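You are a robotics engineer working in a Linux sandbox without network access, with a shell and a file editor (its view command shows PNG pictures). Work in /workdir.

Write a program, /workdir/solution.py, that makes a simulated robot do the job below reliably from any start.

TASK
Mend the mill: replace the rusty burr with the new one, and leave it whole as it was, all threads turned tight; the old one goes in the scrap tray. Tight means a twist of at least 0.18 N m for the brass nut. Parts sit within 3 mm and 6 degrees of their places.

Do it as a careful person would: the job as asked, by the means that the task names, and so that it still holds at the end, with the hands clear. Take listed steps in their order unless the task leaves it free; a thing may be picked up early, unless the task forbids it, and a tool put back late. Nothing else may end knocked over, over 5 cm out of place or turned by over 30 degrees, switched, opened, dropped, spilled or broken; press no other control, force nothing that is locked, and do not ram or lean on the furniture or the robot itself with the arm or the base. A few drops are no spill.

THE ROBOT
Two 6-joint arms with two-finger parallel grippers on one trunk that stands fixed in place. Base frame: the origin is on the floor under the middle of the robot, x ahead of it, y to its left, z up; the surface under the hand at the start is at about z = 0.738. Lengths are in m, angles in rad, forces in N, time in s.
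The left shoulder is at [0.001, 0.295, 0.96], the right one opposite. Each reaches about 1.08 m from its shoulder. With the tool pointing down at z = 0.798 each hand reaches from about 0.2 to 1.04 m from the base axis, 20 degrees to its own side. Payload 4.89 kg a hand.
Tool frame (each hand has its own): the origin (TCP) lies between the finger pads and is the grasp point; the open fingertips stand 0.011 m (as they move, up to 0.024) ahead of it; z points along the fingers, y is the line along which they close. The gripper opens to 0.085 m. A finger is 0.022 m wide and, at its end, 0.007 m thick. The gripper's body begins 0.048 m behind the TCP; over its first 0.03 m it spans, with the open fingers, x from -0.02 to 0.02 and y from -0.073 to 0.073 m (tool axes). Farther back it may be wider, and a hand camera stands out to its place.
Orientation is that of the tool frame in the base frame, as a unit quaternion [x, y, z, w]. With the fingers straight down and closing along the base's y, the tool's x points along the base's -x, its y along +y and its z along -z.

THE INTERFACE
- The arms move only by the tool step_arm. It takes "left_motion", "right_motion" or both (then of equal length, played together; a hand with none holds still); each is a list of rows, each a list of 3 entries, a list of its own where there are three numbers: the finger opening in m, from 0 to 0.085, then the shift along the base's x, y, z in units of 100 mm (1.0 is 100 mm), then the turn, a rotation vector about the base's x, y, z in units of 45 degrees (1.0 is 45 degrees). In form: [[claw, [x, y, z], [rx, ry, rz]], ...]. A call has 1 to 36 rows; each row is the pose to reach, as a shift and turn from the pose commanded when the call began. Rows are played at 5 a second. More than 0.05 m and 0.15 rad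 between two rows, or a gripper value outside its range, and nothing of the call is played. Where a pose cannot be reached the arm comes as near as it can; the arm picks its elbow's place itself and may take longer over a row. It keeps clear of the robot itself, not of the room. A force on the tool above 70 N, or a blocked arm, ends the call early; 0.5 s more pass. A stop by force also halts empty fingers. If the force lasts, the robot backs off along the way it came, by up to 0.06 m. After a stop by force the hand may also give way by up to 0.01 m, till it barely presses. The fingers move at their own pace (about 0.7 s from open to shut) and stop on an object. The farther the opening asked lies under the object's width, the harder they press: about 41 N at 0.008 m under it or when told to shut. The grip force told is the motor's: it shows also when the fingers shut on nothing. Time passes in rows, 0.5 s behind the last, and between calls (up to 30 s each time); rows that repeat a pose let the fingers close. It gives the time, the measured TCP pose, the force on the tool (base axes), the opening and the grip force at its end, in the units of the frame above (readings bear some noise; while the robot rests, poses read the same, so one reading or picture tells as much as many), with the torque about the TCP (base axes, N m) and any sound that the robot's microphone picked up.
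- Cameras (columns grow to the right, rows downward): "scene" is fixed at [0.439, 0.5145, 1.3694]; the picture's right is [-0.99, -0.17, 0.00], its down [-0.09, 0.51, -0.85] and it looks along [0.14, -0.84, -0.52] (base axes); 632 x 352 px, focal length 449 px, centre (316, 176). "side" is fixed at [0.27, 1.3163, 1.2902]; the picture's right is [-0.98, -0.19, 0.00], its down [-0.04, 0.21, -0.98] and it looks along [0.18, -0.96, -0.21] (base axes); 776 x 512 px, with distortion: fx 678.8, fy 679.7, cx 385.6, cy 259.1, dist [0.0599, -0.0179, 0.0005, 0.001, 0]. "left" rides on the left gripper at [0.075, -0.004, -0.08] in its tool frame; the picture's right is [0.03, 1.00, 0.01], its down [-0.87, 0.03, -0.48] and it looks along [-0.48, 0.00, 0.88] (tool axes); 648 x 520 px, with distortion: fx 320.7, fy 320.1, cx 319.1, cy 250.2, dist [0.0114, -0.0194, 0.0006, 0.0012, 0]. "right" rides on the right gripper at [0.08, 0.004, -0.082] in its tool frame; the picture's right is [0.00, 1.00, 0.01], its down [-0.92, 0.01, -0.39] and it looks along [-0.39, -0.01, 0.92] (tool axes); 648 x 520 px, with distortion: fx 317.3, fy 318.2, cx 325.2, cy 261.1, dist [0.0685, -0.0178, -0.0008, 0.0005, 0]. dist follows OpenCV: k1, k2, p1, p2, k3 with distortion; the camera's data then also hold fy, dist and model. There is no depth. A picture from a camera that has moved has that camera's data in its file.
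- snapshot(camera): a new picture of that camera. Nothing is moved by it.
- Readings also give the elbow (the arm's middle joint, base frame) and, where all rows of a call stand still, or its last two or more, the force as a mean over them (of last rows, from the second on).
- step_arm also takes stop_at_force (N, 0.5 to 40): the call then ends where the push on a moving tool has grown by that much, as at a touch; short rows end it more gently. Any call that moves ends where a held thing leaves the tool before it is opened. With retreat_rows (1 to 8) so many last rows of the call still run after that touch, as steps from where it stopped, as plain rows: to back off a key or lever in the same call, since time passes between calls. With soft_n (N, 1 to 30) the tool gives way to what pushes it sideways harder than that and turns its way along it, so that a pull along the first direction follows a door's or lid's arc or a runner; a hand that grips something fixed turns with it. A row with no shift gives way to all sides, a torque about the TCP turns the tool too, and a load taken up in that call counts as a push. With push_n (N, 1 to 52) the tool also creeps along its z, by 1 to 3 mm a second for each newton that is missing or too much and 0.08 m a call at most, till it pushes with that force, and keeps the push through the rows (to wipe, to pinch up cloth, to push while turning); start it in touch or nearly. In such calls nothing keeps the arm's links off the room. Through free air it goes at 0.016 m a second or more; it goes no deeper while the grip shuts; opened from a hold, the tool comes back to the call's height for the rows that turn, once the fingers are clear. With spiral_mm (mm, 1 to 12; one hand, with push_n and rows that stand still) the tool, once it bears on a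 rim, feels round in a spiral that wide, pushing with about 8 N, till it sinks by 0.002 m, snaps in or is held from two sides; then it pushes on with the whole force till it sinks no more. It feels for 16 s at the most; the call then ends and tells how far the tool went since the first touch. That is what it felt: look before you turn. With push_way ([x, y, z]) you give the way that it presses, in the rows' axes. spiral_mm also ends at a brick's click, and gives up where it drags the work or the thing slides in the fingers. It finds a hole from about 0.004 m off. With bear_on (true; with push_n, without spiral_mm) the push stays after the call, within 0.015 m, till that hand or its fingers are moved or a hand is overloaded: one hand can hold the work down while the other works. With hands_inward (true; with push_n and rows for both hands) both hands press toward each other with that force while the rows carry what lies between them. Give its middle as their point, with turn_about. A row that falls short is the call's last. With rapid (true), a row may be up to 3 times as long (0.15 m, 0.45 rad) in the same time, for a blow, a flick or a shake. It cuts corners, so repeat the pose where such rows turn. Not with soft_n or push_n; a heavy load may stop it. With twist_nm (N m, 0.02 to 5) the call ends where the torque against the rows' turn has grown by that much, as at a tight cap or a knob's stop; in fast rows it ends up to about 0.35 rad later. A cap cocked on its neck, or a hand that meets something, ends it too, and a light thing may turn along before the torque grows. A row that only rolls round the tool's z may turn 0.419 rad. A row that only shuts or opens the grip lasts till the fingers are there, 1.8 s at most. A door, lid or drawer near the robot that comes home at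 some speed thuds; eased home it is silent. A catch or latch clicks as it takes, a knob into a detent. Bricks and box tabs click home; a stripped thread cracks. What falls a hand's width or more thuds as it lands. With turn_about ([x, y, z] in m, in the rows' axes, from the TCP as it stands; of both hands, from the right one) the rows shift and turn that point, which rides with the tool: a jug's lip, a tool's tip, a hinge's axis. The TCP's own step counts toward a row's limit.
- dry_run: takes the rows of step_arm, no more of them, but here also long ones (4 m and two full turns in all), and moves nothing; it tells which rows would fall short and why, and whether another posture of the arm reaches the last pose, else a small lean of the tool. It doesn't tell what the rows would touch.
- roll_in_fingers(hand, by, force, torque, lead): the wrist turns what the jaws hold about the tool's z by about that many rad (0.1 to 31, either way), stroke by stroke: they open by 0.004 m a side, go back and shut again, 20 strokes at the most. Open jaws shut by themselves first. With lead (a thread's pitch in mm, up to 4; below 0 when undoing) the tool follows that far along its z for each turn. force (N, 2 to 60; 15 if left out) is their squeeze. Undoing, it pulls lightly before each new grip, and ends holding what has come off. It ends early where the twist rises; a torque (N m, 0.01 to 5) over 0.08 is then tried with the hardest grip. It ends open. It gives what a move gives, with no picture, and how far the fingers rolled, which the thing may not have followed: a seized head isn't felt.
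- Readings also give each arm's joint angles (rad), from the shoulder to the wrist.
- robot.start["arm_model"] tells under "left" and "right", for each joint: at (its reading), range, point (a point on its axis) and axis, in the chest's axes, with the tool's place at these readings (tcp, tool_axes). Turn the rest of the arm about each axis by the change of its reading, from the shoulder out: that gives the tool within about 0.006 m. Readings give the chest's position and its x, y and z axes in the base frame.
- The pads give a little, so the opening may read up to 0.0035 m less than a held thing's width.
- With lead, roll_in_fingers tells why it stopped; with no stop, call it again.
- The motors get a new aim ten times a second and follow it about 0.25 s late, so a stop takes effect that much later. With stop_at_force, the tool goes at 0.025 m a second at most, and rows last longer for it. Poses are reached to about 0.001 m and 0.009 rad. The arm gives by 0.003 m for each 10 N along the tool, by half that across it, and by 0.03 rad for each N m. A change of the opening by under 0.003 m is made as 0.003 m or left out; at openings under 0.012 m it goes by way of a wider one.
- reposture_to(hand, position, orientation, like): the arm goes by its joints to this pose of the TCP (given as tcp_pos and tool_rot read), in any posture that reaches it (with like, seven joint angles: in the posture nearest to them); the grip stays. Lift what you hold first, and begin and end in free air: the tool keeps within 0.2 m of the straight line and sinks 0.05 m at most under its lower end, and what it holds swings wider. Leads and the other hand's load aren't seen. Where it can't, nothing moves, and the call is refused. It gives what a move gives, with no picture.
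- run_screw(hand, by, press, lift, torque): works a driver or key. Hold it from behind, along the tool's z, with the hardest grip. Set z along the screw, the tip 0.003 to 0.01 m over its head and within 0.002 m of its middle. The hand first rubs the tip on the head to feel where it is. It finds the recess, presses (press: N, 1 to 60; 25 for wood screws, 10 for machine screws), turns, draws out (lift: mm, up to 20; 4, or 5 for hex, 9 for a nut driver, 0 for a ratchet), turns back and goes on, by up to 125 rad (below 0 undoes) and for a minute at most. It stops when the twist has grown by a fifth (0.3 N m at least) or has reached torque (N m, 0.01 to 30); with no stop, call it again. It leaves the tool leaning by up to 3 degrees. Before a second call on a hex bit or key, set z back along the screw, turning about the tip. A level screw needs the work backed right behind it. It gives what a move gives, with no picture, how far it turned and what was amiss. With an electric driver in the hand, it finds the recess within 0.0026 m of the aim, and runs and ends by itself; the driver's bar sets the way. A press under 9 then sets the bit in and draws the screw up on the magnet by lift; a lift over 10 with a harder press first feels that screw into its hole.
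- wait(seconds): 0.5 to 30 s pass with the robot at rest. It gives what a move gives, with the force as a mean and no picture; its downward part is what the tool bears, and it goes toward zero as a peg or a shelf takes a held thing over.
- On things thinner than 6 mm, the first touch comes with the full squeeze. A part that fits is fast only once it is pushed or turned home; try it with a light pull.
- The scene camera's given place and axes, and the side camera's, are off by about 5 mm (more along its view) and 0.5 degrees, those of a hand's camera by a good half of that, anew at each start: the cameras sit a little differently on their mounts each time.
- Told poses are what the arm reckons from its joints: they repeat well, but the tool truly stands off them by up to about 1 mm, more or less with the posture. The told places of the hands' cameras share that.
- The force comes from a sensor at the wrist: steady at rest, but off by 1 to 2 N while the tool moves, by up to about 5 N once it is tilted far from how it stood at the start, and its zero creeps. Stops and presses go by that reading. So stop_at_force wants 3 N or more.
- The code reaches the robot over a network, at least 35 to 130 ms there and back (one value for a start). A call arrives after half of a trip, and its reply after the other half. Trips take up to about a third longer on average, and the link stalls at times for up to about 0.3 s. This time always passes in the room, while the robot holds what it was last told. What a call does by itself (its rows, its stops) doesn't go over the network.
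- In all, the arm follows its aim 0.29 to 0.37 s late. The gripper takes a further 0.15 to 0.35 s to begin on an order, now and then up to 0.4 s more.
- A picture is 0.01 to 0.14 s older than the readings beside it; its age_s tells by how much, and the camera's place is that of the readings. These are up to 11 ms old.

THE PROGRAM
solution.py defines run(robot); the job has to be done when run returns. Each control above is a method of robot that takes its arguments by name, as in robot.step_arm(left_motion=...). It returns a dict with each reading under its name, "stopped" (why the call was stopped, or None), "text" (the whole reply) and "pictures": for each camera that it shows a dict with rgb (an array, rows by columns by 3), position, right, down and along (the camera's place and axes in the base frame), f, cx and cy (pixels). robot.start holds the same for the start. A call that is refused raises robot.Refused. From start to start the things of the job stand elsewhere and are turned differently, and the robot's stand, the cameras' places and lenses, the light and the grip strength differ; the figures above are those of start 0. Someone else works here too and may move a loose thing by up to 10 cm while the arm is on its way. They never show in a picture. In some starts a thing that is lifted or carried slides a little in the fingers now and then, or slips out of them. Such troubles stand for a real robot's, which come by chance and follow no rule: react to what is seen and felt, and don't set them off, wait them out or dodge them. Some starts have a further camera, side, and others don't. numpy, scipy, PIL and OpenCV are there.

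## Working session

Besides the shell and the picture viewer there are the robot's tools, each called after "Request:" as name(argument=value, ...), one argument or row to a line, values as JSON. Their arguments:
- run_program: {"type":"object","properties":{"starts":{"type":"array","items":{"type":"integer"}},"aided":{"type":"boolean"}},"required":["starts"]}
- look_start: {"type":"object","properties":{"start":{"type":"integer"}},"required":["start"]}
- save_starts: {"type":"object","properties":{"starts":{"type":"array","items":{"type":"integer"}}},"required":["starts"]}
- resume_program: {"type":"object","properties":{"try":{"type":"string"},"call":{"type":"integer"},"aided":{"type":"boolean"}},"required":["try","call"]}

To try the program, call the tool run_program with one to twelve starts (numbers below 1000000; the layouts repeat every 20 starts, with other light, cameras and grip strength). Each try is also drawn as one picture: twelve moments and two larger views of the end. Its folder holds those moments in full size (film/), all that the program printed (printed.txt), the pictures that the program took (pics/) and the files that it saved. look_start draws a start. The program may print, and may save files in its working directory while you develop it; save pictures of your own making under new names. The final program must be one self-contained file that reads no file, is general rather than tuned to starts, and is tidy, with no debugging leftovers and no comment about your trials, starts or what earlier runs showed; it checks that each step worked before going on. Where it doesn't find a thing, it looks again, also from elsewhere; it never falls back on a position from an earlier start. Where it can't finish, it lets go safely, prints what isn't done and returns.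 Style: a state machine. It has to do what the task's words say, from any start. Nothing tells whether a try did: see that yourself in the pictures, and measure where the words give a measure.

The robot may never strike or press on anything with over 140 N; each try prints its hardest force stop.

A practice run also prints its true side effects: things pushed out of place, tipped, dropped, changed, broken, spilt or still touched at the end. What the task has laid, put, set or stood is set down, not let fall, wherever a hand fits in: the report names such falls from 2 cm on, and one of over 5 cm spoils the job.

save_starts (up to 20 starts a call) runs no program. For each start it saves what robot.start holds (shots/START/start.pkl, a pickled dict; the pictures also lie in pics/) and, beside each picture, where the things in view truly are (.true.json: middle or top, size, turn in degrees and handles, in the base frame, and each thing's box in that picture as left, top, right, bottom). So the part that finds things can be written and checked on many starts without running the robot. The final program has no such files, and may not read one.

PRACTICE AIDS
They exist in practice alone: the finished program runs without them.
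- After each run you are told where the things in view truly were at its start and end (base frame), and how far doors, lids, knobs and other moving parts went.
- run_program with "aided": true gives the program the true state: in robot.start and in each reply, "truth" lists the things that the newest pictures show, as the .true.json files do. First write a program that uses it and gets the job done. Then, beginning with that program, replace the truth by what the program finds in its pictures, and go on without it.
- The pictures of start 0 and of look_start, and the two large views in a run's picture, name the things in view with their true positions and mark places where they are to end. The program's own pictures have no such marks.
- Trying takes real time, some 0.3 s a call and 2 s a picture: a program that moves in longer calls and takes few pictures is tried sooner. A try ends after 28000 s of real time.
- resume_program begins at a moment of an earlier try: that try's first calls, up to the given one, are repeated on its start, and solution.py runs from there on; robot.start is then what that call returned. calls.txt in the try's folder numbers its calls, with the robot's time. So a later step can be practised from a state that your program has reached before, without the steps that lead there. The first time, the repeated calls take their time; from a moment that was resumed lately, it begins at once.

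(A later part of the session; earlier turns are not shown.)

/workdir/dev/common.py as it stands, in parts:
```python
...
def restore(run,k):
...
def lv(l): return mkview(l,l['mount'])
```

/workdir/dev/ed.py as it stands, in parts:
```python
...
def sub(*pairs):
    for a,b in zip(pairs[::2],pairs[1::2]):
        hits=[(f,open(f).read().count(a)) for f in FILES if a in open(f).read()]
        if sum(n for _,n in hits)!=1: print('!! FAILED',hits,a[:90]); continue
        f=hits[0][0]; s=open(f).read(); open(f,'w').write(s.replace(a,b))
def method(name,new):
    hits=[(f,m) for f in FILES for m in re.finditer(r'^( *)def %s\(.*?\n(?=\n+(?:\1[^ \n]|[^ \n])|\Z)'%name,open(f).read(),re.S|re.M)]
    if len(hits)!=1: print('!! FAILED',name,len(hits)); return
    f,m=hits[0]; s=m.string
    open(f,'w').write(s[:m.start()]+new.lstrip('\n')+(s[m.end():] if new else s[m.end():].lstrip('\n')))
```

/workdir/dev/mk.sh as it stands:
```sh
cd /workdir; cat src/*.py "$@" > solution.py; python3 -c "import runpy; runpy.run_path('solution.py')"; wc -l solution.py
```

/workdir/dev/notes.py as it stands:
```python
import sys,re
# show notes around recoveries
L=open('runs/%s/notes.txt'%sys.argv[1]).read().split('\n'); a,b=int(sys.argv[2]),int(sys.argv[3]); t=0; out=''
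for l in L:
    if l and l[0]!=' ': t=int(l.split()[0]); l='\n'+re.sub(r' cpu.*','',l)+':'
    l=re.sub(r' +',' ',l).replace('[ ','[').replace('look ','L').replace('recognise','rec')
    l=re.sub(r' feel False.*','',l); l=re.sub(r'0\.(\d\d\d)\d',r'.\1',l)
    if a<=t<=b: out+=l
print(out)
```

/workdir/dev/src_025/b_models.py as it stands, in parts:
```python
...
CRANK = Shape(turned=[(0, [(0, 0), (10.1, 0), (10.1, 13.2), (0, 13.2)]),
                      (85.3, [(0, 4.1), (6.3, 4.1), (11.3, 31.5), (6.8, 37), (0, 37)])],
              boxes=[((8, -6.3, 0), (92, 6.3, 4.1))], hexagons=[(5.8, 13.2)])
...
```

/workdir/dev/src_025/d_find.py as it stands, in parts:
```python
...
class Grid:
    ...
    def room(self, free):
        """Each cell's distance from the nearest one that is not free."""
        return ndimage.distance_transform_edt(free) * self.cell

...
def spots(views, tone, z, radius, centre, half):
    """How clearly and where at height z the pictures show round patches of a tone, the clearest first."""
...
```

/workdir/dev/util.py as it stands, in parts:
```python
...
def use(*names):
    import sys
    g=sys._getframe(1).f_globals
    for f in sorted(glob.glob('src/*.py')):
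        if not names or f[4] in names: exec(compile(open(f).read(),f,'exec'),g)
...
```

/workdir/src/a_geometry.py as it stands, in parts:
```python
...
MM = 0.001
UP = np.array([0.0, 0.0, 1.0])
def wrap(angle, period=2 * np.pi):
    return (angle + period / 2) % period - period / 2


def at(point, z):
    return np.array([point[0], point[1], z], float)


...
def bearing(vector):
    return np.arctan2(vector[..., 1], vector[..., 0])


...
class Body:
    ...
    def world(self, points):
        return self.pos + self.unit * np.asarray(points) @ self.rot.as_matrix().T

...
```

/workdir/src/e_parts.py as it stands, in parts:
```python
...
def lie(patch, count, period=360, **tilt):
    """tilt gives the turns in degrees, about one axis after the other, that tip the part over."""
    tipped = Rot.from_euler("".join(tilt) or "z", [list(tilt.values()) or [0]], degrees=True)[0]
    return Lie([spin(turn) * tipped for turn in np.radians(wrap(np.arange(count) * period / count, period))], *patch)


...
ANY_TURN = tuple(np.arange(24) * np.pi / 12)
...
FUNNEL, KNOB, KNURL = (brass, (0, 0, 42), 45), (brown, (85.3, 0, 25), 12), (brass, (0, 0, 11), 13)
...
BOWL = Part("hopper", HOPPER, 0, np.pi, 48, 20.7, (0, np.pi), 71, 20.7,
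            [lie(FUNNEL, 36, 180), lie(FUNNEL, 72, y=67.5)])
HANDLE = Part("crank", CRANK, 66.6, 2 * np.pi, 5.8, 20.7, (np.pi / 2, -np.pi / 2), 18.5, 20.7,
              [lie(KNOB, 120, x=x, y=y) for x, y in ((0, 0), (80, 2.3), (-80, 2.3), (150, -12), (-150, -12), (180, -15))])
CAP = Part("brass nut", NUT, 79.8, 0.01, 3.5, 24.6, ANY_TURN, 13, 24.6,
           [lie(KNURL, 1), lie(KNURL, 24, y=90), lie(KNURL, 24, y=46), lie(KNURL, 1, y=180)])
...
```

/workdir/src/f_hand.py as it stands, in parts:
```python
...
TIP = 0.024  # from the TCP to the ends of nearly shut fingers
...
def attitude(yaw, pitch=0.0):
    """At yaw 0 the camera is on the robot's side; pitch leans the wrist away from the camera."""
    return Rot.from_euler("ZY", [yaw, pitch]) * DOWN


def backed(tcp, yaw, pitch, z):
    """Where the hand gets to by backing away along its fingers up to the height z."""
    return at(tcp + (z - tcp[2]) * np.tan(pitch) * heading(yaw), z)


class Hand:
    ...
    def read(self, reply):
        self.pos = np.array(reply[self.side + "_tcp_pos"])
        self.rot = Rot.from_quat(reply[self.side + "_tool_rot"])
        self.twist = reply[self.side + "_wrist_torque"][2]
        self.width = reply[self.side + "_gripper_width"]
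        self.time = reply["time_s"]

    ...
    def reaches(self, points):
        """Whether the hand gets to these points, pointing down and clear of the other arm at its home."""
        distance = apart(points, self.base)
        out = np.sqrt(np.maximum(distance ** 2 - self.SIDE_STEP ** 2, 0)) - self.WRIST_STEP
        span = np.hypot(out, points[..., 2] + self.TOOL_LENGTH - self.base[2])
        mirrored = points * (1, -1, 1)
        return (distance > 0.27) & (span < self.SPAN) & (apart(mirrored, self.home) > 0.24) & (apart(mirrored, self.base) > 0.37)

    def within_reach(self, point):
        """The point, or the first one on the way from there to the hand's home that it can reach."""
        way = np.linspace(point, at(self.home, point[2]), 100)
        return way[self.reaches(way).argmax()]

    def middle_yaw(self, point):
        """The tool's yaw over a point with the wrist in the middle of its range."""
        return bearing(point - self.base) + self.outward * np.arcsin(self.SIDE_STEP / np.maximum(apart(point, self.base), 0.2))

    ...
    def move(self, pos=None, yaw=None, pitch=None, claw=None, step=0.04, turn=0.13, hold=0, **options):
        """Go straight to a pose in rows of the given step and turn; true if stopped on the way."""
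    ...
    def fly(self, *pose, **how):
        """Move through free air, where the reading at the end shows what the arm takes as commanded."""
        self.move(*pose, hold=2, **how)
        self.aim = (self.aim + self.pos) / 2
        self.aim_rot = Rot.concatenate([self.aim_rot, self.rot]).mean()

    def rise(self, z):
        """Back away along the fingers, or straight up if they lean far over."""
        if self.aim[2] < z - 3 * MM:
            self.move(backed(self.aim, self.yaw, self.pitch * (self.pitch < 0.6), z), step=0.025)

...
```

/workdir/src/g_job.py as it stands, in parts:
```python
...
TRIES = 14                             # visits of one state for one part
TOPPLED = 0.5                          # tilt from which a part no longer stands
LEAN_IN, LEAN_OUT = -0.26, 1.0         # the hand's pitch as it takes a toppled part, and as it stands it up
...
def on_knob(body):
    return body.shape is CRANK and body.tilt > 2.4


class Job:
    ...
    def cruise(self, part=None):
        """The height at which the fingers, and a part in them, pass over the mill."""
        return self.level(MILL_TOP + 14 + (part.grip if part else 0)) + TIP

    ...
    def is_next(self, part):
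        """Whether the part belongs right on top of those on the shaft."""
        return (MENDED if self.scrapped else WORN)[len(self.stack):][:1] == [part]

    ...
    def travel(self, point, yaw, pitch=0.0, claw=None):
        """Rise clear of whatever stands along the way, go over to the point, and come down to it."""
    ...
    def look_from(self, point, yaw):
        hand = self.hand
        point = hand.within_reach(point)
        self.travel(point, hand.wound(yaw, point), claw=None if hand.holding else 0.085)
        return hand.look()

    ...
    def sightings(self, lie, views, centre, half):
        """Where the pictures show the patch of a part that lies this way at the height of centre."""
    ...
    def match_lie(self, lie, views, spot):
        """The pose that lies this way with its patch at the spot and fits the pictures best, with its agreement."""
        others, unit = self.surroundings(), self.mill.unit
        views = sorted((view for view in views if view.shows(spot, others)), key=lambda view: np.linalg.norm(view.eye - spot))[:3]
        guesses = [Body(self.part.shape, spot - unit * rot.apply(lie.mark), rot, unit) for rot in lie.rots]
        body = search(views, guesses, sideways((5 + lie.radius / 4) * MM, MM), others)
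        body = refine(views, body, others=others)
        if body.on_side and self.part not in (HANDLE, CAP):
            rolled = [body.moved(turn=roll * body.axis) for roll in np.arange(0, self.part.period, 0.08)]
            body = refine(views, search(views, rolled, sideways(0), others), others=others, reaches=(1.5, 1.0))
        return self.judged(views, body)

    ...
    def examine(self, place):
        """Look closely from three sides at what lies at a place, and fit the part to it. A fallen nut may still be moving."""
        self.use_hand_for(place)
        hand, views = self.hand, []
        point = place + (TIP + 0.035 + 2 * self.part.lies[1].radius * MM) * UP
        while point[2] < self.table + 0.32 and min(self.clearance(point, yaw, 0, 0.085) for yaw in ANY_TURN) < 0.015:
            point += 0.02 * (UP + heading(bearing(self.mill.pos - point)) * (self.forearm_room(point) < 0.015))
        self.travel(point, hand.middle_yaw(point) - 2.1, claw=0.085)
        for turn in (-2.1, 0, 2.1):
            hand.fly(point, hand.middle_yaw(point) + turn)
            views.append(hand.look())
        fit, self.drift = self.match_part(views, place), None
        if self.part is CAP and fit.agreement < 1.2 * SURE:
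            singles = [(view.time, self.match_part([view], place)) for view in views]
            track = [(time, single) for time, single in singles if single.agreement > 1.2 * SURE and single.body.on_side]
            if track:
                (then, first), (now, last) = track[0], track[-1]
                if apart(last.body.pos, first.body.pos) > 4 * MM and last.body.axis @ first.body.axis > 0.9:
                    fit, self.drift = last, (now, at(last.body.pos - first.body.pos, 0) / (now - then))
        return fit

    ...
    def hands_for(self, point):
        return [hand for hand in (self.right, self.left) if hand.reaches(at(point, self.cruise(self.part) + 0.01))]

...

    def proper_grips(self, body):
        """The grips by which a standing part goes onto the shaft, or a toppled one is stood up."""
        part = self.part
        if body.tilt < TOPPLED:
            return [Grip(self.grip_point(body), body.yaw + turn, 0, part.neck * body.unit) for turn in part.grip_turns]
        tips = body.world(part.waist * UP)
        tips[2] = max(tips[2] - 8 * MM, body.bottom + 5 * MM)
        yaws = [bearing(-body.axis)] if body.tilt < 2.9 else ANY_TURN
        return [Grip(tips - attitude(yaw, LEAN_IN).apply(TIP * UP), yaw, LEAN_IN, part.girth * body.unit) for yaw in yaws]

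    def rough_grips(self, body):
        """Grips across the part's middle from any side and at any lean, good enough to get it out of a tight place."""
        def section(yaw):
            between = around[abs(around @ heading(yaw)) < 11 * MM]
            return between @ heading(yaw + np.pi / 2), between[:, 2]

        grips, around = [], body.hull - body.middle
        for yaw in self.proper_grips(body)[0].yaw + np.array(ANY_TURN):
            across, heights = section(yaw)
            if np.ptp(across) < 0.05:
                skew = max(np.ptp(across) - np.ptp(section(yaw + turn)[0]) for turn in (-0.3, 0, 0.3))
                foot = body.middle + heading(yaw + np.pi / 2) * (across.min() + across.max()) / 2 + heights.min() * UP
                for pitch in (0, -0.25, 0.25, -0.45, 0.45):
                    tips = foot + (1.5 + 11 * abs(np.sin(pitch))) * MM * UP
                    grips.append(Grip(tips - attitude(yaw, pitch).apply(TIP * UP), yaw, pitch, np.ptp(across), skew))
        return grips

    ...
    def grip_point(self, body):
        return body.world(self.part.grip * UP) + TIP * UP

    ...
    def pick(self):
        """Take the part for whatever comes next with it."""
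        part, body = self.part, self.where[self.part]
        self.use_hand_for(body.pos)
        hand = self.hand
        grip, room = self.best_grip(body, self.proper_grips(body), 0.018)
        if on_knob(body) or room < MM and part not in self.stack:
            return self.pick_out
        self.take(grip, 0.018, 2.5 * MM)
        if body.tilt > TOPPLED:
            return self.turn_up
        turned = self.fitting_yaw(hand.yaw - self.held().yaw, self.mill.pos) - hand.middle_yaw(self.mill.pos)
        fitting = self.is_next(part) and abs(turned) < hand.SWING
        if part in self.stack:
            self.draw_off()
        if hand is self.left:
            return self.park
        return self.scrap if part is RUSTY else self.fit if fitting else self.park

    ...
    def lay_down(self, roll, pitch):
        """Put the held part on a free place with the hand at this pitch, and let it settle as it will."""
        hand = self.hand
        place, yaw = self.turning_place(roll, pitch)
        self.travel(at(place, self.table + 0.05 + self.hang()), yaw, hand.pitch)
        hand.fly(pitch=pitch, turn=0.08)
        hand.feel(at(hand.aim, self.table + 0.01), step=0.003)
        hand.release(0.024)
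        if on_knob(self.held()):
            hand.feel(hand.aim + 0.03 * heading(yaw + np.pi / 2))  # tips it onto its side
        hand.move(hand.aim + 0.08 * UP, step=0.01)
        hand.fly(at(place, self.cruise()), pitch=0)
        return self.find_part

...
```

```bash
cd /workdir && cat src/b_models.py src/a_geometry.py; sed -n 345,373p runs/030_start23/notes.txt | grep -v look | cut -c1-200
```

```text
# The mill's frame lies on its black plate, with z up the shaft and x along the crank.
# Its fittings are the shaft, the two pins, the drawer's knob, the case, the base and the brackets.
BOX = Shape(boxes=[((-44.9, -44.9, -4.3), (44.9, 44.9, 0)), ((-61.7, -61.7, -12.5), (61.7, 61.7, -4.3))])
FITTINGS = Shape(turned=[(0, [(0, 0), (5, 0), (5, 77), (3.7, 77), (3.7, 88), (0, 88)])],
                 boxes=[((-2, -35, 0), (2, -31, 10)), ((-2, 31, 0), (2, 35, 10)), ((-6, -72, -50), (6, -55, -38)),
                        ((-55, -55, -66), (55, 55, -12.5)), ((-61.7, -61.7, -74), (61.7, 61.7, -66)),
                        ((-85, -39, -74), (85, -21, -71)), ((-85, 21, -74), (85, 39, -71))])
BURR = Shape(turned=[(0, [(0, 0), (18.7, 0), (18, 8), (9, 24.4), (9, 36), (0, 36)])], hexagons=[(5.5, 0), (5.5, 36)])
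HOPPER = Shape(turned=[(0, [(20, 0), (25.3, 0), (25.3, 23), (45.7, 49.1), (42.9, 53), (20, 24.7)]),
                       (0, [(6.1, 46), (10.3, 46), (10.3, 66.4), (6.1, 66.4)])],
               boxes=[((10, -5.7, 51.4), (41.4, 5.7, 52.8)), ((-41.4, -5.7, 51.4), (-10, 5.7, 52.8)),
                      ((-7.1, 25, 0), (7.1, 40, 4.5)), ((-7.1, -40, 0), (7.1, -25, 4.5))])
CRANK = Shape(turned=[(0, [(0, 0), (10.1, 0), (10.1, 13.2), (0, 13.2)]),
                      (85.3, [(0, 4.1), (6.3, 4.1), (11.3, 31.5), (6.8, 37), (0, 37)])],
              boxes=[((8, -6.3, 0), (92, 6.3, 4.1))], hexagons=[(5.8, 13.2)])
NUT = Shape(turned=[(0, [(4.2, 0), (7.5, 0), (7.5, 3.7), (11.9, 4.6), (12, 17), (4.2, 17)])])


def tray_walls(length, width):
    x, y = length / MM / 2, width / MM / 2
    return Shape(boxes=[((-x, -y, -4), (x, 4 - y, 26)), ((-x, y - 4, -4), (x, y, 26)),
                        ((-x, -y, -4), (4 - x, y, 26)), ((x - 4, -y, -4), (x, y, 26))])


def finger_boxes(opening):
    """The gripper's fingers and their links, in the tool frame."""
    gap = opening / MM / 2
    halves = [((-11, gap, -14), (11, gap + 8, 24)), ((-13, gap + 3, -45), (13, gap + 20, 14)),
              ((-19, 5, -70), (19, gap + 35, -22))]
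    return halves + [((x0, -y1, z0), (x1, -y0, z1)) for (x0, y0, z0), (x1, y1, z1) in halves]


PALM_CAMERA_WRIST = [((-42, -45, -180), (42, 45, -60)), ((40, -30, -120), (105, 30, -60)), ((-65, -65, -310), (65, 65, -180))]
import itertools
from collections import Counter, namedtuple
from dataclasses import dataclass, replace
from functools import cached_property

import cv2
import numpy as np
from scipy import ndimage
from scipy.optimize import least_squares
from scipy.spatial.transform import Rotation as Rot

MM = 0.001
UP = np.array([0.0, 0.0, 1.0])


def wrap(angle, period=2 * np.pi):
    return (angle + period / 2) % period - period / 2


def at(point, z):
    return np.array([point[0], point[1], z], float)


def heading(angle):
    return np.stack([np.cos(angle), np.sin(angle), np.zeros_like(angle)], -1)


def bearing(vector):
    return np.arctan2(vector[..., 1], vector[..., 0])


def apart(a, b):
    """Distance as seen from above."""
    return np.linalg.norm((np.asarray(a) - b)[..., :2], axis=-1)


def spin(angle):
    return Rot.from_rotvec(angle * UP)


# ---------------------------------------------------------------- shapes


class Shape:
    """A solid, in mm, of turned profiles (x of the axis, [(r, z), ...]) and boxes (low, high).

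    Hexagons (corner radius, z) are the mouths of bores.
    """

    SPACING = 1.5

    def __init__(self, turned=(), boxes=(), hexagons=()):
        self.turned = [(np.array([x, 0.0, 0.0]), np.array(profile, float)) for x, profile in turned]
        self.boxes = np.array(boxes, float)
        self.sections = [self.section(profile) for _, profile in self.turned]
        self.creases = [self.circle(centre + z * UP, r) for centre, profile in self.turned for r, z in profile if r]
        for box in self.boxes:
            corners = np.array(list(itertools.product(*box.T)))
            self.creases += [self.line(a, b) for a, b in itertools.combinations(corners, 2) if (a != b).sum() == 1]
        for r, z in hexagons:
            corners = r * heading(np.arange(7) * np.pi / 3) + z * UP
            self.creases += [self.line(0.85 * a + 0.15 * b, 0.15 * a + 0.85 * b, 8) for a, b in zip(corners, corners[1:])]

    @staticmethod
    def section(profile):
        """The inside of a profile as a table of quarter millimetres."""
        table = np.zeros((400, 400), np.uint8)
        cv2.fillPoly(table, [np.round(profile * 4 + (0, 4)).astype(np.int32)], 1)
        return cv2.erode(table, np.ones((3, 3), np.uint8)) > 0

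    def circle(self, centre, r):
        angles = np.linspace(0, 2 * np.pi, int(np.clip(2 * np.pi * r / self.SPACING, 32, 120)), endpoint=False)
        return centre + r * heading(angles), heading(angles + np.pi / 2)

    def line(self, a, b, count=None):
        length = np.linalg.norm(b - a)
        count = count or min(int(length / self.SPACING), 40)
        share = (np.arange(count)[:, None] + 0.5) / max(count, 1)
        return a + share * (b - a), np.tile((b - a) / length, (count, 1))

    def edges(self, eye):
        """Points and tangents of the creases, and of the turned faces' limbs as seen from the eye."""
        curves = list(self.creases)
        for centre, profile in self.turned:
            for (r0, z0), (r1, z1) in zip(profile, profile[1:]):
                if z1 > z0:
                    graze = (r0 + (r1 - r0) * (eye[2] - z0) / (z1 - z0)) / (apart(eye, centre) + 1e-6)
                    for side in (-1, 1) if abs(graze) < 1 else ():
                        out = heading(bearing(eye - centre) + side * np.arccos(graze))
                        curves.append(self.line(centre + r0 * out + z0 * UP, centre + r1 * out + z1 * UP))
        return [np.concatenate(column) for column in zip(*curves)]

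    def contains(self, points):
        inside = np.zeros(points.shape[:-1], bool)
        near = ((points > self.bounds[0]) & (points < self.bounds[1])).all(-1)
        points, hit = points[near], inside[near]
        for (centre, _), table in zip(self.turned, self.sections):
            cell = np.clip(np.round([points[:, 2] * 4 + 4, apart(points, centre) * 4]), 0, 399).astype(int)
            hit |= table[cell[0], cell[1]]
        for low, high in self.boxes:
            hit |= ((points > low + 0.2) & (points < high - 0.2)).all(-1)
        inside[near] = hit
        return inside

    @cached_property
    def hull(self):
        return np.concatenate([points for points, _ in self.creases])

    @cached_property
    def bounds(self):
        return np.array([self.hull.min(0), self.hull.max(0)])


@dataclass(frozen=True, eq=False)
class Body:
    """A shape at a pose; unit is the length in m of one of its millimetres."""

    shape: Shape
    pos: np.ndarray
    rot: Rot
    unit: float = MM

    def world(self, points):
        return self.pos + self.unit * np.asarray(points) @ self.rot.as_matrix().T

    def local(self, points):
        return (points - self.pos) @ self.rot.as_matrix() / self.unit

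    def moved(self, shift=(0, 0, 0), turn=(0, 0, 0)):
        return replace(self, pos=self.pos + shift, rot=Rot.from_rotvec(turn) * self.rot)

    @property
    def yaw(self):
        return bearing(self.rot.apply([1, 0, 0]))

    @property
    def axis(self):
        return self.rot.apply(UP)

    @property
    def tilt(self):
        return np.arccos(np.clip(self.axis[2], -1, 1))

    @property
    def on_side(self):
        return abs(self.axis[2]) < 0.8

    @cached_property
    def middle(self):
        return self.world(self.shape.bounds.mean(0))

    @cached_property
    def hull(self):
        return self.world(self.shape.hull)

    @property
    def bottom(self):
        return self.hull[:, 2].min()

    @property
    def top(self):
        return self.hull[:, 2].max()

    def blocks(self, origins, directions, distances):
        """Which rays run through the body at one of the distances."""
        radius = np.linalg.norm(np.ptp(self.shape.bounds, axis=0)) * self.unit / 2
        hit = np.linalg.norm(np.cross(self.middle - origins, directions), axis=-1) < radius
        if hit.any():
            way = origins[hit, None] + directions[hit, None] * distances[:, None]
            hit[hit] = self.shape.contains(self.local(way)).any(1)
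        return hit
    examine [0.4941 0.1372 0.7686] yaw -87.2 tilt 67.5 [0.06, 0.36, 0.4]
    TRUTH [0.496, 0.106, 0.781] tilt 68 foot -33 local [-151.  -49.  -38.] err [-0.  0.  0.]
1295 PICK hopper cpu 181
    grip [0.4977 0.0653 0.811 ] yaw 93 pitch -0.26 w 20.8 room 0.4 
1295 PICK_OUT hopper cpu 181
1295 RECOVER hopper cpu 181
1305 FIND_PART hopper cpu 181
    examine [0.4944 0.1371 0.7686] yaw -87.4 tilt 67.5 [0.07, 0.37, 0.4]
    TRUTH [0.496, 0.106, 0.781] tilt 68 foot -33 local [-151.  -49.  -38.] err [-0.  0.  0.]
1327 PICK hopper cpu 186
    grip [0.4977 0.0652 0.811 ] yaw 93 pitch -0.26 w 20.8 room 0.9 
1327 PICK_OUT hopper cpu 186
1327 RECOVER hopper cpu 186
1336 FIND_PART hopper cpu 186
    examine [0.494  0.1372 0.7686] yaw -87.1 tilt 67.5 [0.06, 0.36, 0.39]
    TRUTH [0.496, 0.106, 0.781] tilt 68 foot -33 local [-151.  -49.  -38.] err [-0.  0.  0.]
1358 GIVE_UP hopper cpu 192
```

```bash
cd /workdir && cat src/c_view.py src/d_find.py
```

```text
# ---------------------------------------------------------------- pictures

Outline = namedtuple("Outline", "points pixels normals")
Match = namedtuple("Match", "view points pixels normals weights")


class View:
    """A picture with its camera. mount is the camera's correction (shift, turn) in its own axes."""

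    def __init__(self, picture, mount=(0.0,) * 6, screens=(), time=0.0):
        self.picture, self.mount, self.screens, self.time = picture, mount, list(screens), time
        self.axes = np.array([picture["right"], picture["down"], picture["along"]])
        rgb = np.asarray(picture["rgb"], np.float32)
        light = rgb.min(-1)
        low, high = np.percentile(light, [65, 92])
        self.colour = cv2.GaussianBlur(rgb / np.median(rgb[(light >= low) & (light <= high)], 0), (0, 0), 0.7)

    @property
    def eye(self):
        return self.picture["position"] + np.array(self.mount[:3]) @ self.axes

    def project(self, points):
        camera = self.picture
        seen = (points - self.eye) @ self.axes.T @ Rot.from_rotvec(self.mount[3:]).as_matrix()
        x, y = np.moveaxis(seen[..., :2] / np.maximum(seen[..., 2:], MM), -1, 0).clip(-2, 2)
        k1, k2, p1, p2, k3 = camera.get("dist", (0,) * 5)
        r = np.minimum(x * x + y * y, 2.5)
        radial = 1 + r * (k1 + r * (k2 + r * k3))
        u = x * radial + 2 * p1 * x * y + p2 * (r + 2 * x * x)
        v = y * radial + 2 * p2 * x * y + p1 * (r + 2 * y * y)
        return np.stack([u * camera["f"] + camera["cx"], v * camera.get("fy", camera["f"]) + camera["cy"]], -1)

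    def framed(self, pixels):
        return ((pixels > 3) & (pixels < np.array(self.colour.shape[1::-1]) - 4)).all(-1)

    def unscreened(self, points, bodies):
        """Which points have a free line of sight past the bodies and the fingers."""
        sight = self.eye - points
        sight /= np.linalg.norm(sight, axis=-1, keepdims=True)
        hits = [body.blocks(points, sight, np.r_[0.8:60:1.2, 60:260:4] * MM) for body in bodies]
        hits += [body.blocks(self.eye - 0.15 * sight, sight, np.arange(0, 0.1, 0.005)) for body in self.screens]
        return ~np.any(hits, 0)

    def shows(self, point, bodies):
        return self.framed(self.project(point)) and self.unscreened(point[None], bodies)[0]

    def outline(self, body, others=(), most=10000):
        """The edges of a body that this picture should show."""
        edges = body.shape.edges(body.local(self.eye))
        points, tangents = (column[::len(column) // most + 1] for column in edges)
        pixels = self.project(body.world(points))
        along = self.project(body.world(points + 0.1 * tangents)) - pixels
        normals = along[:, ::-1] * (1, -1) / (np.linalg.norm(along, axis=1, keepdims=True) + 1e-9)
        shown = self.framed(pixels) & self.unscreened(body.world(points), [body, *others])
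        return Outline(points[shown], pixels[shown], normals[shown])

    @cached_property
    def grain(self):
        """Edge directions as doubled angles, of length 1 at clear edges and 0 in plain areas."""
        du, dv = (cv2.Sobel(self.colour, -1, *order, scale=1 / 8) for order in ((1, 0), (0, 1)))
        directions, energy = doubled(np.stack([du, dv], -1)).mean(2), (du * du + dv * dv).mean(2)
        return directions / (0.6 * energy + 0.4 * cv2.dilate(energy, np.ones((5, 5))) + 0.015 ** 2)[..., None]

    def agreement(self, pixels, normals):
        """How well the picture's edges run as an outline's do, from -1 to 1, at each pixel of each row."""
        return (sample(self.grain, pixels) * doubled(normals)).sum(-1)

    def match(self, body, others=(), reach=2.0):
        """Pair each point of the outline with the picture's edge next to it."""
        points, pixels, normals = self.outline(body, others)
        offsets = np.arange(-2 * reach - 1, 2 * reach + 1.1, 0.25)
        profile = sample(self.colour, pixels[:, None] + offsets[:, None] * normals[:, None], cv2.INTER_CUBIC)
        slope = np.linalg.norm(profile[:, 4:] - profile[:, :-4], axis=-1)
        peaks = (slope[:, 1:-1] > slope[:, :-2]) & (slope[:, 1:-1] >= slope[:, 2:])
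        slope, offsets = slope[:, 1:-1] * peaks, offsets[3:-3]
        best = (slope * np.exp(-0.5 * (offsets / reach) ** 2)).argmax(1)
        strength = slope[np.arange(len(best)), best]
        return Match(self, points, pixels + offsets[best, None] * normals, normals, strength / np.hypot(strength, 0.12))


def doubled(vectors):
    """Vectors with their angles doubled, so that opposite ones are the same."""
    u, v = np.moveaxis(vectors, -1, 0)
    return np.stack([u * u - v * v, 2 * u * v], -1)


def sample(image, pixels, how=cv2.INTER_LINEAR):
    if not pixels.size:
        return np.zeros(pixels.shape[:-1] + image.shape[2:])
    return cv2.remap(image, pixels.astype(np.float32), None, how)


def misfit(match, body):
    """Weighted distances in pixels between a body's edges and the edges paired with them."""
    gaps = match.view.project(body.world(match.points)) - match.pixels
    return (gaps * match.normals).sum(1) * match.weights


def solve(residuals, start):
    return least_squares(residuals, start, loss="cauchy", f_scale=0.4, x_scale="jac", max_nfev=25).x


def score(views, body, others=(), wary=False):
    """The mean agreement of the pictures with a body. The edges of a toppled burr or nut are faint and count more.

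    A wary score is lower where the edges that agree all run one way, or much of the body is hidden.
    """
    total, count, one_way, one_way_count = 0, 0, 0, 0
    for view in views:
        _, pixels, normals = view.outline(body, others)
        agreement = view.agreement(pixels[None], normals)[0]
        total, count = total + agreement.sum(), count + len(pixels)
        one_way += np.linalg.norm(agreement @ doubled(normals))
        one_way_count += np.linalg.norm(doubled(normals).sum(0))
    mean = total / max(count, 40)
    if wary:
        shown = count / max(sum(len(view.outline(body).points) for view in views), 1)
        mean = min(mean, 1.2 * (total - one_way) / max(count - one_way_count, 40)) * min(1.3 * shown, 1)
    faint = (body.shape is BURR and body.on_side) or (body.shape is NUT and body.tilt > 1.2)
    return (1.4 if faint else 1) * mean


def sideways(radius, step=0.6 * MM):
    line = np.arange(-round(radius / step), round(radius / step) + 1) * step
    return np.array([(x, y, 0) for x in line for y in line])


def search(views, guesses, shifts, others=()):
    """Try each guess at each shift and return the body that agrees best with the pictures."""
    best, best_total = guesses[0], -1
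    for body in guesses:
        totals, count = np.zeros(len(shifts)), 0
        for view in views:
            points, _, normals = view.outline(body, others, 300)
            if len(points):
                totals += view.agreement(view.project(body.world(points) + shifts[:, None]), normals).sum(1)
                count += len(points)
        totals /= max(count, 40)
        if totals.max() > best_total:
            best, best_total = body.moved(shifts[totals.argmax()]), totals.max()
    return best


SLIDE, SLIDE_AND_SPIN, UPRIGHT, ANY_WAY = np.eye(6)[:2], np.eye(6)[[0, 1, 5]], np.eye(6)[[0, 1, 2, 5]], np.eye(6)


def refine(views, body, freedoms=SLIDE_AND_SPIN, others=(), reaches=(2.5, 1.5, 1.0)):
    """Fit a body to the pictures' edges. Each freedom is a row of (shift, turn) along which it may move."""
    for reach in reaches:
        matches = [view.match(body, others, reach) for view in views]

        def residuals(amounts):
            moved = body.moved(*np.split(amounts @ freedoms, 2))
            return np.concatenate([misfit(match, moved) for match in matches] + [amounts])

        body = body.moved(*np.split(solve(residuals, np.zeros(len(freedoms))) @ freedoms, 2))
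    return body


def adjust(views, build, guess, spread):
    """Fit the numbers from which build makes its bodies together with the mount that the views share."""
    mount, bodies = views[0].mount, build(guess)

    def matches(view, bodies, reach):
        return [(i, view.match(body, bodies[:i] + bodies[i + 1:], reach)) for i, body in enumerate(bodies)]

    def residuals(numbers):
        mount[:] = numbers[-6:]
        bodies = build(numbers[:-6])
        return np.concatenate([misfit(match, bodies[i]) for i, match in pairs] + [0.1 * (numbers - prior) / spreads] * 25)

    pairs = []
    for view in views:
        shift = search([view], bodies[:1], sideways(0.02, MM), bodies[1:]).pos - bodies[0].pos
        pairs += matches(view, [body.moved(shift) for body in bodies], 2.5)
    prior, spreads = np.r_[guess, np.zeros(6)], np.r_[spread, [3 * MM] * 3, [0.005] * 3]
    numbers = solve(residuals, np.r_[guess, mount])
    for reach in (2.0, 1.4, 1.0):
        mount[:] = numbers[-6:]
        pairs = [pair for view in views for pair in matches(view, build(numbers[:-6]), reach)]
        numbers = solve(residuals, numbers)
    mount[:] = numbers[-6:]
    return numbers[:-6]


# ---------------------------------------------------------------- colours and maps


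def ramp(value, low, high):
    return np.clip((value - low) / (high - low), 0, 1)


def brass(r, g, b):
    return ramp((g - b) / (r + 0.08), 0.15, 0.27) * (r > g)


def brown(r, g, b):
    return ramp((r - g) / (r + 0.08), 0.08, 0.2) * (1 - ramp((g - b) / (r + 0.08), 0.22, 0.34))


def blue(r, g, b):
    return ramp((b - r) / (b + 0.08), 0.12, 0.22) * (b > g)


def dark(r, g, b):
    return ramp(-np.log(np.maximum(r, b) + 0.05), -0.2, 1.3)


def steel(r, g, b):
    """Colourless and glittering."""
    light = (r + g + b) / 3
    colourless = ndimage.minimum_filter(np.ptp([r, g, b], axis=0) < 0.25 * light + 0.03, 3)
    return ramp(ndimage.grey_closing(light, 5) - ndimage.grey_opening(light, 5), 0.03, 0.12) * colourless


def bare(r, g, b):
    """The table top: light, colourless and smooth."""
    light = (r + g + b) / 3
    smooth = ndimage.gaussian_gradient_magnitude(light, 1.2) < 0.018
    return smooth & (light > 0.45) & (np.ptp([r, g, b], axis=0) < 0.2 * light)


class Grid:
    """Square cells over a patch of the table."""

    def __init__(self, centre, half, cell):
        line = np.arange(-half, half, cell)
        self.cell = cell
        self.points = at(centre, 0) + np.stack(np.broadcast_arrays(line[:, None], line, 0), -1)

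    def paint(self, view, tone, z):
        """A picture's tone laid out on the level plane at z, and the cells that the picture covers."""
        pixels = view.project(self.points + z * UP)
        return sample(tone(*cv2.split(view.colour)).astype(np.float32), pixels), view.framed(pixels)

    def room(self, free):
        """Each cell's distance from the nearest one that is not free."""
        return ndimage.distance_transform_edt(free) * self.cell

    def cells(self, points):
        return np.round((points - self.points[0, 0]) / self.cell).astype(np.int32).clip(0, len(self.points) - 1)

    def read(self, layer, points):
        cells = self.cells(points)
        return layer[cells[..., 0], cells[..., 1]]

    def under(self, points):
        """The cells under a cloud of points."""
        outline = cv2.convexHull(self.cells(points)[:, 1::-1].copy())
        return cv2.fillConvexPoly(np.zeros(self.points.shape[:2], np.uint8), outline, 1) > 0


class TableMap(Grid):
    """What the pictures have shown of the table so far."""

    SLOPE, HEIGHT = 4, 0.28  # foreign things are taken to rise so steeply and so high

    def __init__(self, mill, z):
        super().__init__(mill.pos, 0.8, 4 * MM)
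        self.z, self.front = z, 0.0
        self.across, self.depth, _ = np.moveaxis(mill.local(self.points) * mill.unit, -1, 0)
        self.seen = self.bare = self.taken = self.top = np.zeros(self.points.shape[:2], bool)
        self.to_edge = self.to_foreign = np.ones(self.top.shape)
        self.clutter = np.zeros((0, 3))

    def add(self, view):
        """Take in the wide stretches of bare table that a picture shows."""
        layer, covered = self.paint(view, bare, self.z)
        patches, _ = ndimage.label(self.room(self.room((layer > 0.99) & covered) < 0.02) < 0.02)
        self.seen = self.seen | (patches > 0) & (np.bincount(patches.ravel())[patches] * self.cell ** 2 > 0.04)
        patches, _ = ndimage.label(self.seen)
        self.bare = self.seen & (patches == np.bincount(patches[self.seen], minlength=1).argmax())
        self.front = self.depth[self.bare & (abs(self.across) < 0.1)].min(initial=0)
        self.bare &= self.depth > self.front - 0.01

    def outline(self, places):
        """The top is what is bare or under the job's things at these places; all else behind its front edge is foreign."""
        self.taken = self.taken | np.any([apart(self.points, place) < 0.115 for place in places], 0)
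        self.top = self.bare | self.taken
        self.top |= self.room(self.room(~self.top) < 0.05) > 0.05
        foreign = ~self.top & (self.depth > self.front + 0.05)
        self.to_edge, self.to_foreign = self.room(self.top | foreign), self.room(~foreign)
        heights = self.z + np.minimum(self.SLOPE * self.room(foreign), self.HEIGHT)
        near = foreign & (self.room(~self.top) < 0.25)
        self.clutter = (self.points + heights[..., None] * UP)[::4, ::4][near[::4, ::4]]


def spots(views, tone, z, radius, centre, half):
    """How clearly and where at height z the pictures show round patches of a tone, the clearest first."""
    grid = Grid(centre, half, max(radius / 5, 1.6 * MM))
    size = radius / grid.cell
    ring = np.round(1.6 * size * heading(np.arange(12) * np.pi / 6)[:, :2]).astype(int)
    total, covering = 0, 1
    for view in views:
        layer, covered = grid.paint(view, tone, z)
        layer = cv2.GaussianBlur(layer, (0, 0), 0.25 * size)
        around = np.sort([np.roll(layer, step, (0, 1)) for step in ring], 0)[-3]
        total += np.sqrt((cv2.GaussianBlur(layer, (0, 0), 0.35 * size) - around - 0.03).clip(0, 1)) * covered
        covering += covered
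    clear = cv2.GaussianBlur(total / covering, (0, 0), 0.3 * size)
    peaks = (clear == ndimage.maximum_filter(clear, int(3 * size))) & (clear > 0.02)
    return sorted(zip(clear[peaks], grid.points[peaks] + z * UP), key=lambda spot: -spot[0])
```

```bash
cd /workdir && cat runs/030_start25/printed.txt; python3 dev/notes.py 030_start25 180 420 | cut -c1-250 | head -60
```

```text
park, brass nut: chaos
find_part, brass nut: the arm fell short
park, hopper: chaos
Not finished: the new burr is not on the mill; the hopper is not on the mill; the crank is not on the mill; the brass nut is not on the mill; the rusty burr is not in the scrap tray; the nut has not been tightened.

182 PARK brass nut: HEARD thud 186.4 CHAOS at [-20. -10. 145.] -.002986281053631094
186 RECOVER brass nut: HEARD thud 188.2
189 FIND_PART brass nut: L13 on_shaft None [0.04] L14 L15 L16 L17 L18 L19 L20 L21
244 RECOVER brass nut:
246 FIND_PART brass nut: L22 L23 L24 L25 L26 L27 examine None None TRUTH [0.032, -0.093, 0.152] tilt 90 foot -596 local [108. -655. -654.] err None L28 L29 L30 L31 L32 L33 examine None [-0.14, -0.14, -0.08, -0.05, -0.08] TRUTH [0.032, -0.093, 0.152] 
346 FISH_OUT brass nut:
369 PICK crank: grip [.657 .136 0.905 ] yaw 11 pitch 0.00 w 20.8 room 9.0  width .021
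379 PARK crank: feel True [0.4 -0.1 9.3] [0.5, 0.3, 1.4] L38 rec [0.594 -.044 .734] yaw -78.7 tilt 0.0 [0.62]
394 PICK hopper: grip [.657 .136 .880] yaw 101 pitch 0.00 w 20.8 room 5.9  width .020
412 PARK hopper: HEARD thud 416.7 CHAOS at [32. -1. 190.] -.000697759046505448
417 RECOVER hopper:
420 FIND_PART hopper: L39 on_shaft None [0.04] L40 L41 L42 L43 examine [.815 -.305 .757] yaw -105.3 tilt 67.5 [0.06, 0.1, 0.06] TRUTH [0.794, -0.355, 0.768] tilt 180 foot 1 local [506. 43. -40.] err [13. 20. 2.] L44 L45 L46 examine None None TRUTH [0
```

```bash
cd /workdir && cp -r src dev/src_030 && cat dev/ed.py && cd dev && python3 - <<'E'
from ed import *
sub('''        """Back away along the fingers, or straight up if they lean far over."""
        if self.aim[2] < z - 3 * MM:
            self.move(backed(self.aim, self.yaw, self.pitch * (self.pitch < 0.6), z), step=0.025)''',
'''        """Back away along the fingers, or straight up if they lean far over or point out of reach."""
        if self.aim[2] < z - 3 * MM:
            if self.pitch < 0.5 and self.reaches(at(backed(self.aim, self.yaw, self.pitch, z + self.TOOL_LENGTH), z)):
                self.move(backed(self.aim, self.yaw, self.pitch, z), step=0.025)
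            else:
                self.move(at(self.aim, min(self.aim[2] + 0.08, z)), step=0.01)
                self.move(at(self.aim, z), pitch=self.pitch * self.holding)''')
sub('''        hand.move(hand.aim + 0.08 * UP, step=0.01)
        hand.fly(at(place, self.cruise()), pitch=0)''','''        hand.move(hand.aim + 0.08 * UP, step=0.01)
        hand.fly(at(place, self.cruise()), pitch=0)''')
sub("fitting = self.is_next(part) and abs(turned) < hand.SWING","fitting = self.is_next(part) and not self.due_off and abs(turned) < hand.SWING")
sub('''        self.travel(point, hand.middle_yaw(point) - 2.1, claw=0.085)''','''        point = hand.within_reach(point)
        self.travel(point, hand.middle_yaw(point) - 2.1, claw=0.085)''')
method('proper_grips','''    def proper_grips(self, body, pitch=LEAN_IN):
        """The grips by which a standing part goes onto the shaft, or a toppled one is stood up."""
        part = self.part
        if body.tilt < TOPPLED:
            return [Grip(self.grip_point(body), body.yaw + turn, 0, part.neck * body.unit) for turn in part.grip_turns]
        waist, girth, yaws = part.waist, part.girth, [bearing(-body.axis)] if body.tilt < 2.9 else ANY_TURN
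        if part is BOWL and body.tilt > UPSIDE_DOWN:  # by the collar, between its lugs
            waist, girth, yaws = 7, 50.6, [yaws[0] + wrap(bearing(body.rot.apply([0, 1, 0])) - yaws[0], np.pi)]
        tips = body.world(waist * UP)
        tips[2] = max(tips[2] - 8 * MM, body.bottom + 5 * MM)
        return [Grip(tips - attitude(yaw, pitch).apply(TIP * UP), yaw, pitch, girth * body.unit) for yaw in yaws]
''')
sub("        grips, around = [], body.hull - body.middle","        grips, around = self.proper_grips(body, 0.15) * (self.part is BOWL), body.hull - body.middle")
sub("TOPPLED = 0.5                          # tilt from which a part no longer stands","TOPPLED, UPSIDE_DOWN = 0.5, 2.4        # tilts from which a part counts as such")
sub("body.shape is CRANK and body.tilt > 2.4","body.shape is CRANK and body.tilt > UPSIDE_DOWN")
sub("if body.on_side and self.part not in (HANDLE, CAP):","if TOPPLED < body.tilt < 2.9 and self.part not in (HANDLE, CAP):")
sub("lie(FUNNEL, 72, y=67.5)])","lie(FUNNEL, 72, y=67.5), lie(FUNNEL, 36, y=159), lie(FUNNEL, 36, 180, y=180)])")
E
cd .. && python3 dev/notes.py 030_start24 500 700 | cut -c1-600; cat dev/u26.py
```

```text
import glob,re
FILES=sorted(glob.glob('/workdir/src/*.py'))
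def sub(*pairs):
    for a,b in zip(pairs[::2],pairs[1::2]):
        hits=[(f,open(f).read().count(a)) for f in FILES if a in open(f).read()]
        if sum(n for _,n in hits)!=1: print('!! FAILED',hits,a[:90]); continue
        f=hits[0][0]; s=open(f).read(); open(f,'w').write(s.replace(a,b))
def method(name,new):
    hits=[(f,m) for f in FILES for m in re.finditer(r'^( *)def %s\(.*?\n(?=\n+(?:\1[^ \n]|[^ \n])|\Z)'%name,open(f).read(),re.S|re.M)]
    if len(hits)!=1: print('!! FAILED',name,len(hits)); return
    f,m=hits[0]; s=m.string
    open(f,'w').write(s[:m.start()]+new.lstrip('\n')+(s[m.end():] if new else s[m.end():].lstrip('\n')))

500 FIND_PART hopper: L51 L52 L53 L54 L55 examine [.685 -.354 .746] yaw 45.2 tilt 0.0 [0.03, 0.03, 0.02] TRUTH [0.713, 0.205, 0.784] tilt 160 foot -18 local [-22. 154. -38.] err [-27. -560. -3.] L56 L57 L58 L59 L60
555 FIND_PART hopper: L61 L62 L63 L64 L65 examine [.684 -0.353 .746] yaw -44.9 tilt 0.0 [0.04, 0.03, 0.02] TRUTH [0.713, 0.205, 0.784] tilt 160 foot -18 local [-22. 154. -38.] err [-28. -558. -3.] L66 L67 L68 L69 L70 examine None None TRUTH [0.713, 0.205, 0.784] tilt 160 foot -18 local [-22. 154. -38.] err None L71 L72 L73 L74 L75 examine None None TRUTH [0.713, 0.205, 0.784] tilt 160 foot -18 local [-22. 154. -38.] err None L76
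652 FIND_PART hopper: L77 L78 L79 L80 L81 L82 L83 L84 L85 L86 examine None None TRUTH [0.713, 0.205, 0.784] tilt 160 foot -18 local [-22. 154. -38.] err None
691 GIVE_UP hopper:
import sys,time; sys.path.insert(0,'dev')
from util import *
use(); exec(open('dev/common.py').read())
from multiprocessing import Pool
def one(a):
    run,k=a.split(':'); k=int(k); J,L=restore(run.replace('_','_start'),k); V=[lv(L[i]) for i in (k-2,k-1,k)]
    p=L[k]['pos']; f=J.match_part(V,at(p,J.level(0) if J.on_mill(p) else J.table)); b=f.body; O=J.surroundings()
    if not b: return np.zeros((380,190,3),np.uint8)
    V.sort(key=lambda v:-len(v.outline(b,O).points))
    return label(np.vstack([overlay(v,[b],b.middle,0.075 if J.part in (HANDLE,BOWL) else 0.04,190,O) for v in V[:2]]),'%s %.2f'%(a[4:],f.agreement))
with Pool(2) as P: tile(P.map(one,sys.argv[1:]),8,'v/u1.png')
```

```bash
cd /workdir && python3 dev/notes.py 030_start24 400 500 | cut -c1-400; cat dev/pv.py; cat dev/common.py; python3 dev/pv.py 030_24:51,52,56,57,58,59
```

```text
401 RECOVER hopper:
404 FIND_PART hopper: L32 on_shaft None [0.07] L33 L34 L35 L36 L37 L38 L39 L40 L41 examine None None TRUTH [0.713, 0.205, 0.784] tilt 160 foot -18 local [-22. 154. -38.] err None L42 L43 L44 L45 L46 L47 L48 L49 L50 examine None None TRUTH [0.713, 0.205, 0.784] tilt 160 foot -18 local [-22. 154. -38.] err None
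500 FIND_PART hopper: L51 L52 L53 L54 L55 examine [.685 -.354 .746] yaw 45.2 tilt 0.0 [0.03, 0.03, 0.02] TRUTH [0.713, 0.205, 0.784] tilt 160 foot -18 local [-22. 154. -38.] err [-27. -560. -3.] L56 L57 L58 L59 L60
import sys; sys.path.insert(0,'dev')
from util import *
ims=[]
for a in sys.argv[1:]:
    run,ks=a.split(':'); L=runlog(run.replace('_','_start'))
    for k in ks.split(','): ims.append(label(cv2.resize(load(L[int(k)]['file'])['rgb'][30:430,110:540],(344,320),interpolation=cv2.INTER_AREA),run+':'+k))
tile(ims,min(4,len(ims)),'v/u1.png')
def mkview(l,mount=None):
    return View(load(l['file']),np.zeros(6) if mount is None else mount,[Body(Shape(boxes=finger_boxes(l["w"])),l['pos'],Rot.from_quat(l['rot']))],l['t'])
SH={'hopper':HOPPER,'brass nut':NUT,'iron crank':CRANK,'new burr':BURR,'rusty burr':BURR}
def tbody(T,name,s):
    t=T[name]; p=at(t['centre'],t['foot_top_z'][0]); yaw=np.radians(t['yaw'])
    if name=='iron crank': p=p-heading(yaw)*0.0432*s
    return Body(SH[name],p,spin(yaw),MM*s)
def tscale(L): return L[0]['truth']['iron crank']['size'][0]/0.1072
PARTS={p.name:p for p in WORN+[NEW]}
def unpk(t,shape): return None if t is None else Body(shape,t[0],Rot.from_quat(t[1]),t[2])
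def restore(run,k):
    L=runlog(run); l=L[k]
    class R: start=start(0)
    J=Job(R); d=l['job']; J.mill=unpk(d['mill'],BOX); t=d['tray']; J.tray=None if t is None else unpk(t[0],tray_walls(*t[1])) if isinstance(t,tuple) else Body(tray_walls(0.11,0.15),t,spin(0)); J.stack=[PARTS[n] for n in d['stack']]; J.where={PARTS[n]:unpk(b,PARTS[n].shape) for n,b in d['where'].items()}
    J.part=PARTS.get(d['part']); J.hold=J.part and unpk(d['hold'],J.part.shape); J.scrapped=d['scrapped']
    J.hand=getattr(J,l['side']); h=J.hand; h.pos=l['pos']; h.rot=Rot.from_quat(l['rot']); h.width=l['w']; h.mount=l['mount']; h.take_as_commanded(h.pos,h.rot)
    if run<'025':
        J.map=TableMap(J.mill,J.table); J.map.seen=J.map.bare=np.pad(pickle.load(open(f'runs/{run}/maps.pkl','rb'))[0],50)
    else:
        c,*m=pickle.load(open(f'runs/{run}/maps.pkl','rb')); J.map=TableMap(J.mill,J.table); J.map.seen,J.map.bare,J.map.taken=m
    J.map.front=J.map.depth[J.map.bare&(abs(J.map.across)<0.1)].min(initial=0)
    if J.tray: J.map.outline([J.mill.pos,J.tray.pos])
    return J,L
def lv(l): return mkview(l,l['mount'])
```

View /workdir/v/u1.png

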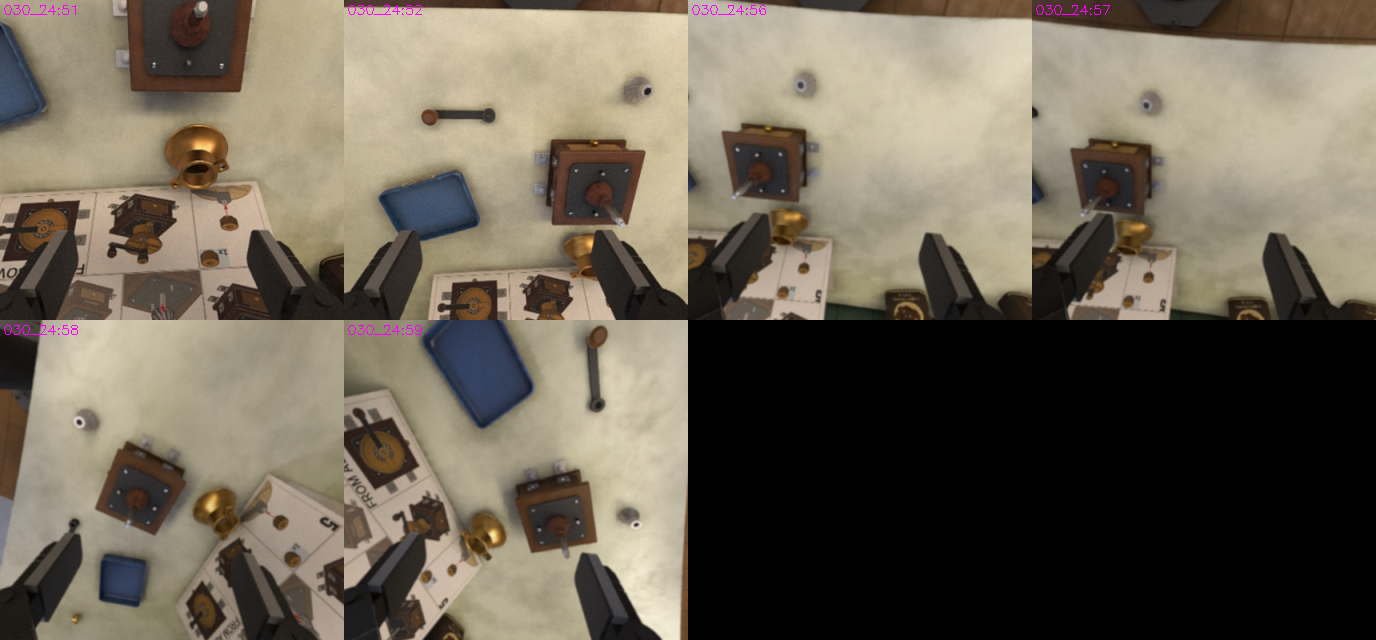

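```bash
cd /workdir && sh dev/mk.sh dev/trace.py && cat > dev/u40.py <<'E'
import sys,time; sys.path.insert(0,'dev')
from util import *
use(); exec(open('dev/common.py').read())
for k in (33,51,58,59):
    J,L=restore('030_start24',k); v=lv(L[k]); lie=J.part.lies[1]
    tipped=lie.rots[0]; z=J.table+J.mill.unit*(tipped.apply(lie.mark)[2]-tipped.apply(J.part.shape.hull)[:,2].min())
    off=J.map.room(~J.map.top)
    print(k,[(round(float(c),2),s.round(3),round(J.map.read(off,s),3),[h.side for h in J.hands_for(s)]) for c,s in spots([v],lie.tone,z,0.045,J.mill.pos,0.6)[:2]], J.sightings(lie,[v],at(J.mill.pos,J.table),0.6)[:1])
for k in (41,50,70,75,86): print(k,L[k]['pos'],L[k]['side'])
E
python3 dev/u40.py
```

```text
1576 solution.py
33 [(0.4, array([0.709, 0.209, 0.788]), np.float64(0.041), ['left']), (0.29, array([0.799, 0.74 , 0.788]), np.float64(0.043), ['left'])] []
51 [(0.37, array([0.7  , 0.2  , 0.788]), np.float64(0.034), ['left']), (0.26, array([0.871, 0.002, 0.788]), np.float64(0.046), [])] []
58 [(0.4, array([0.7  , 0.209, 0.788]), np.float64(0.034), ['left']), (0.31, array([ 0.889, -0.007,  0.788]), np.float64(0.064), [])] []
59 [(0.4, array([1.159, 0.236, 0.788]), np.float64(0.203), []), (0.38, array([0.709, 0.2  , 0.788]), np.float64(0.041), ['left'])] [(np.float64(0.07236029021517171), array([0.263, 0.286, 0.788]))]
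41 [0.338 0.069 0.896] right
50 [0.685 0.145 0.995] left
70 [0.16  0.709 0.896] left
75 [0.855 0.323 1.075] left
86 [0.696 0.163 0.995] left
```

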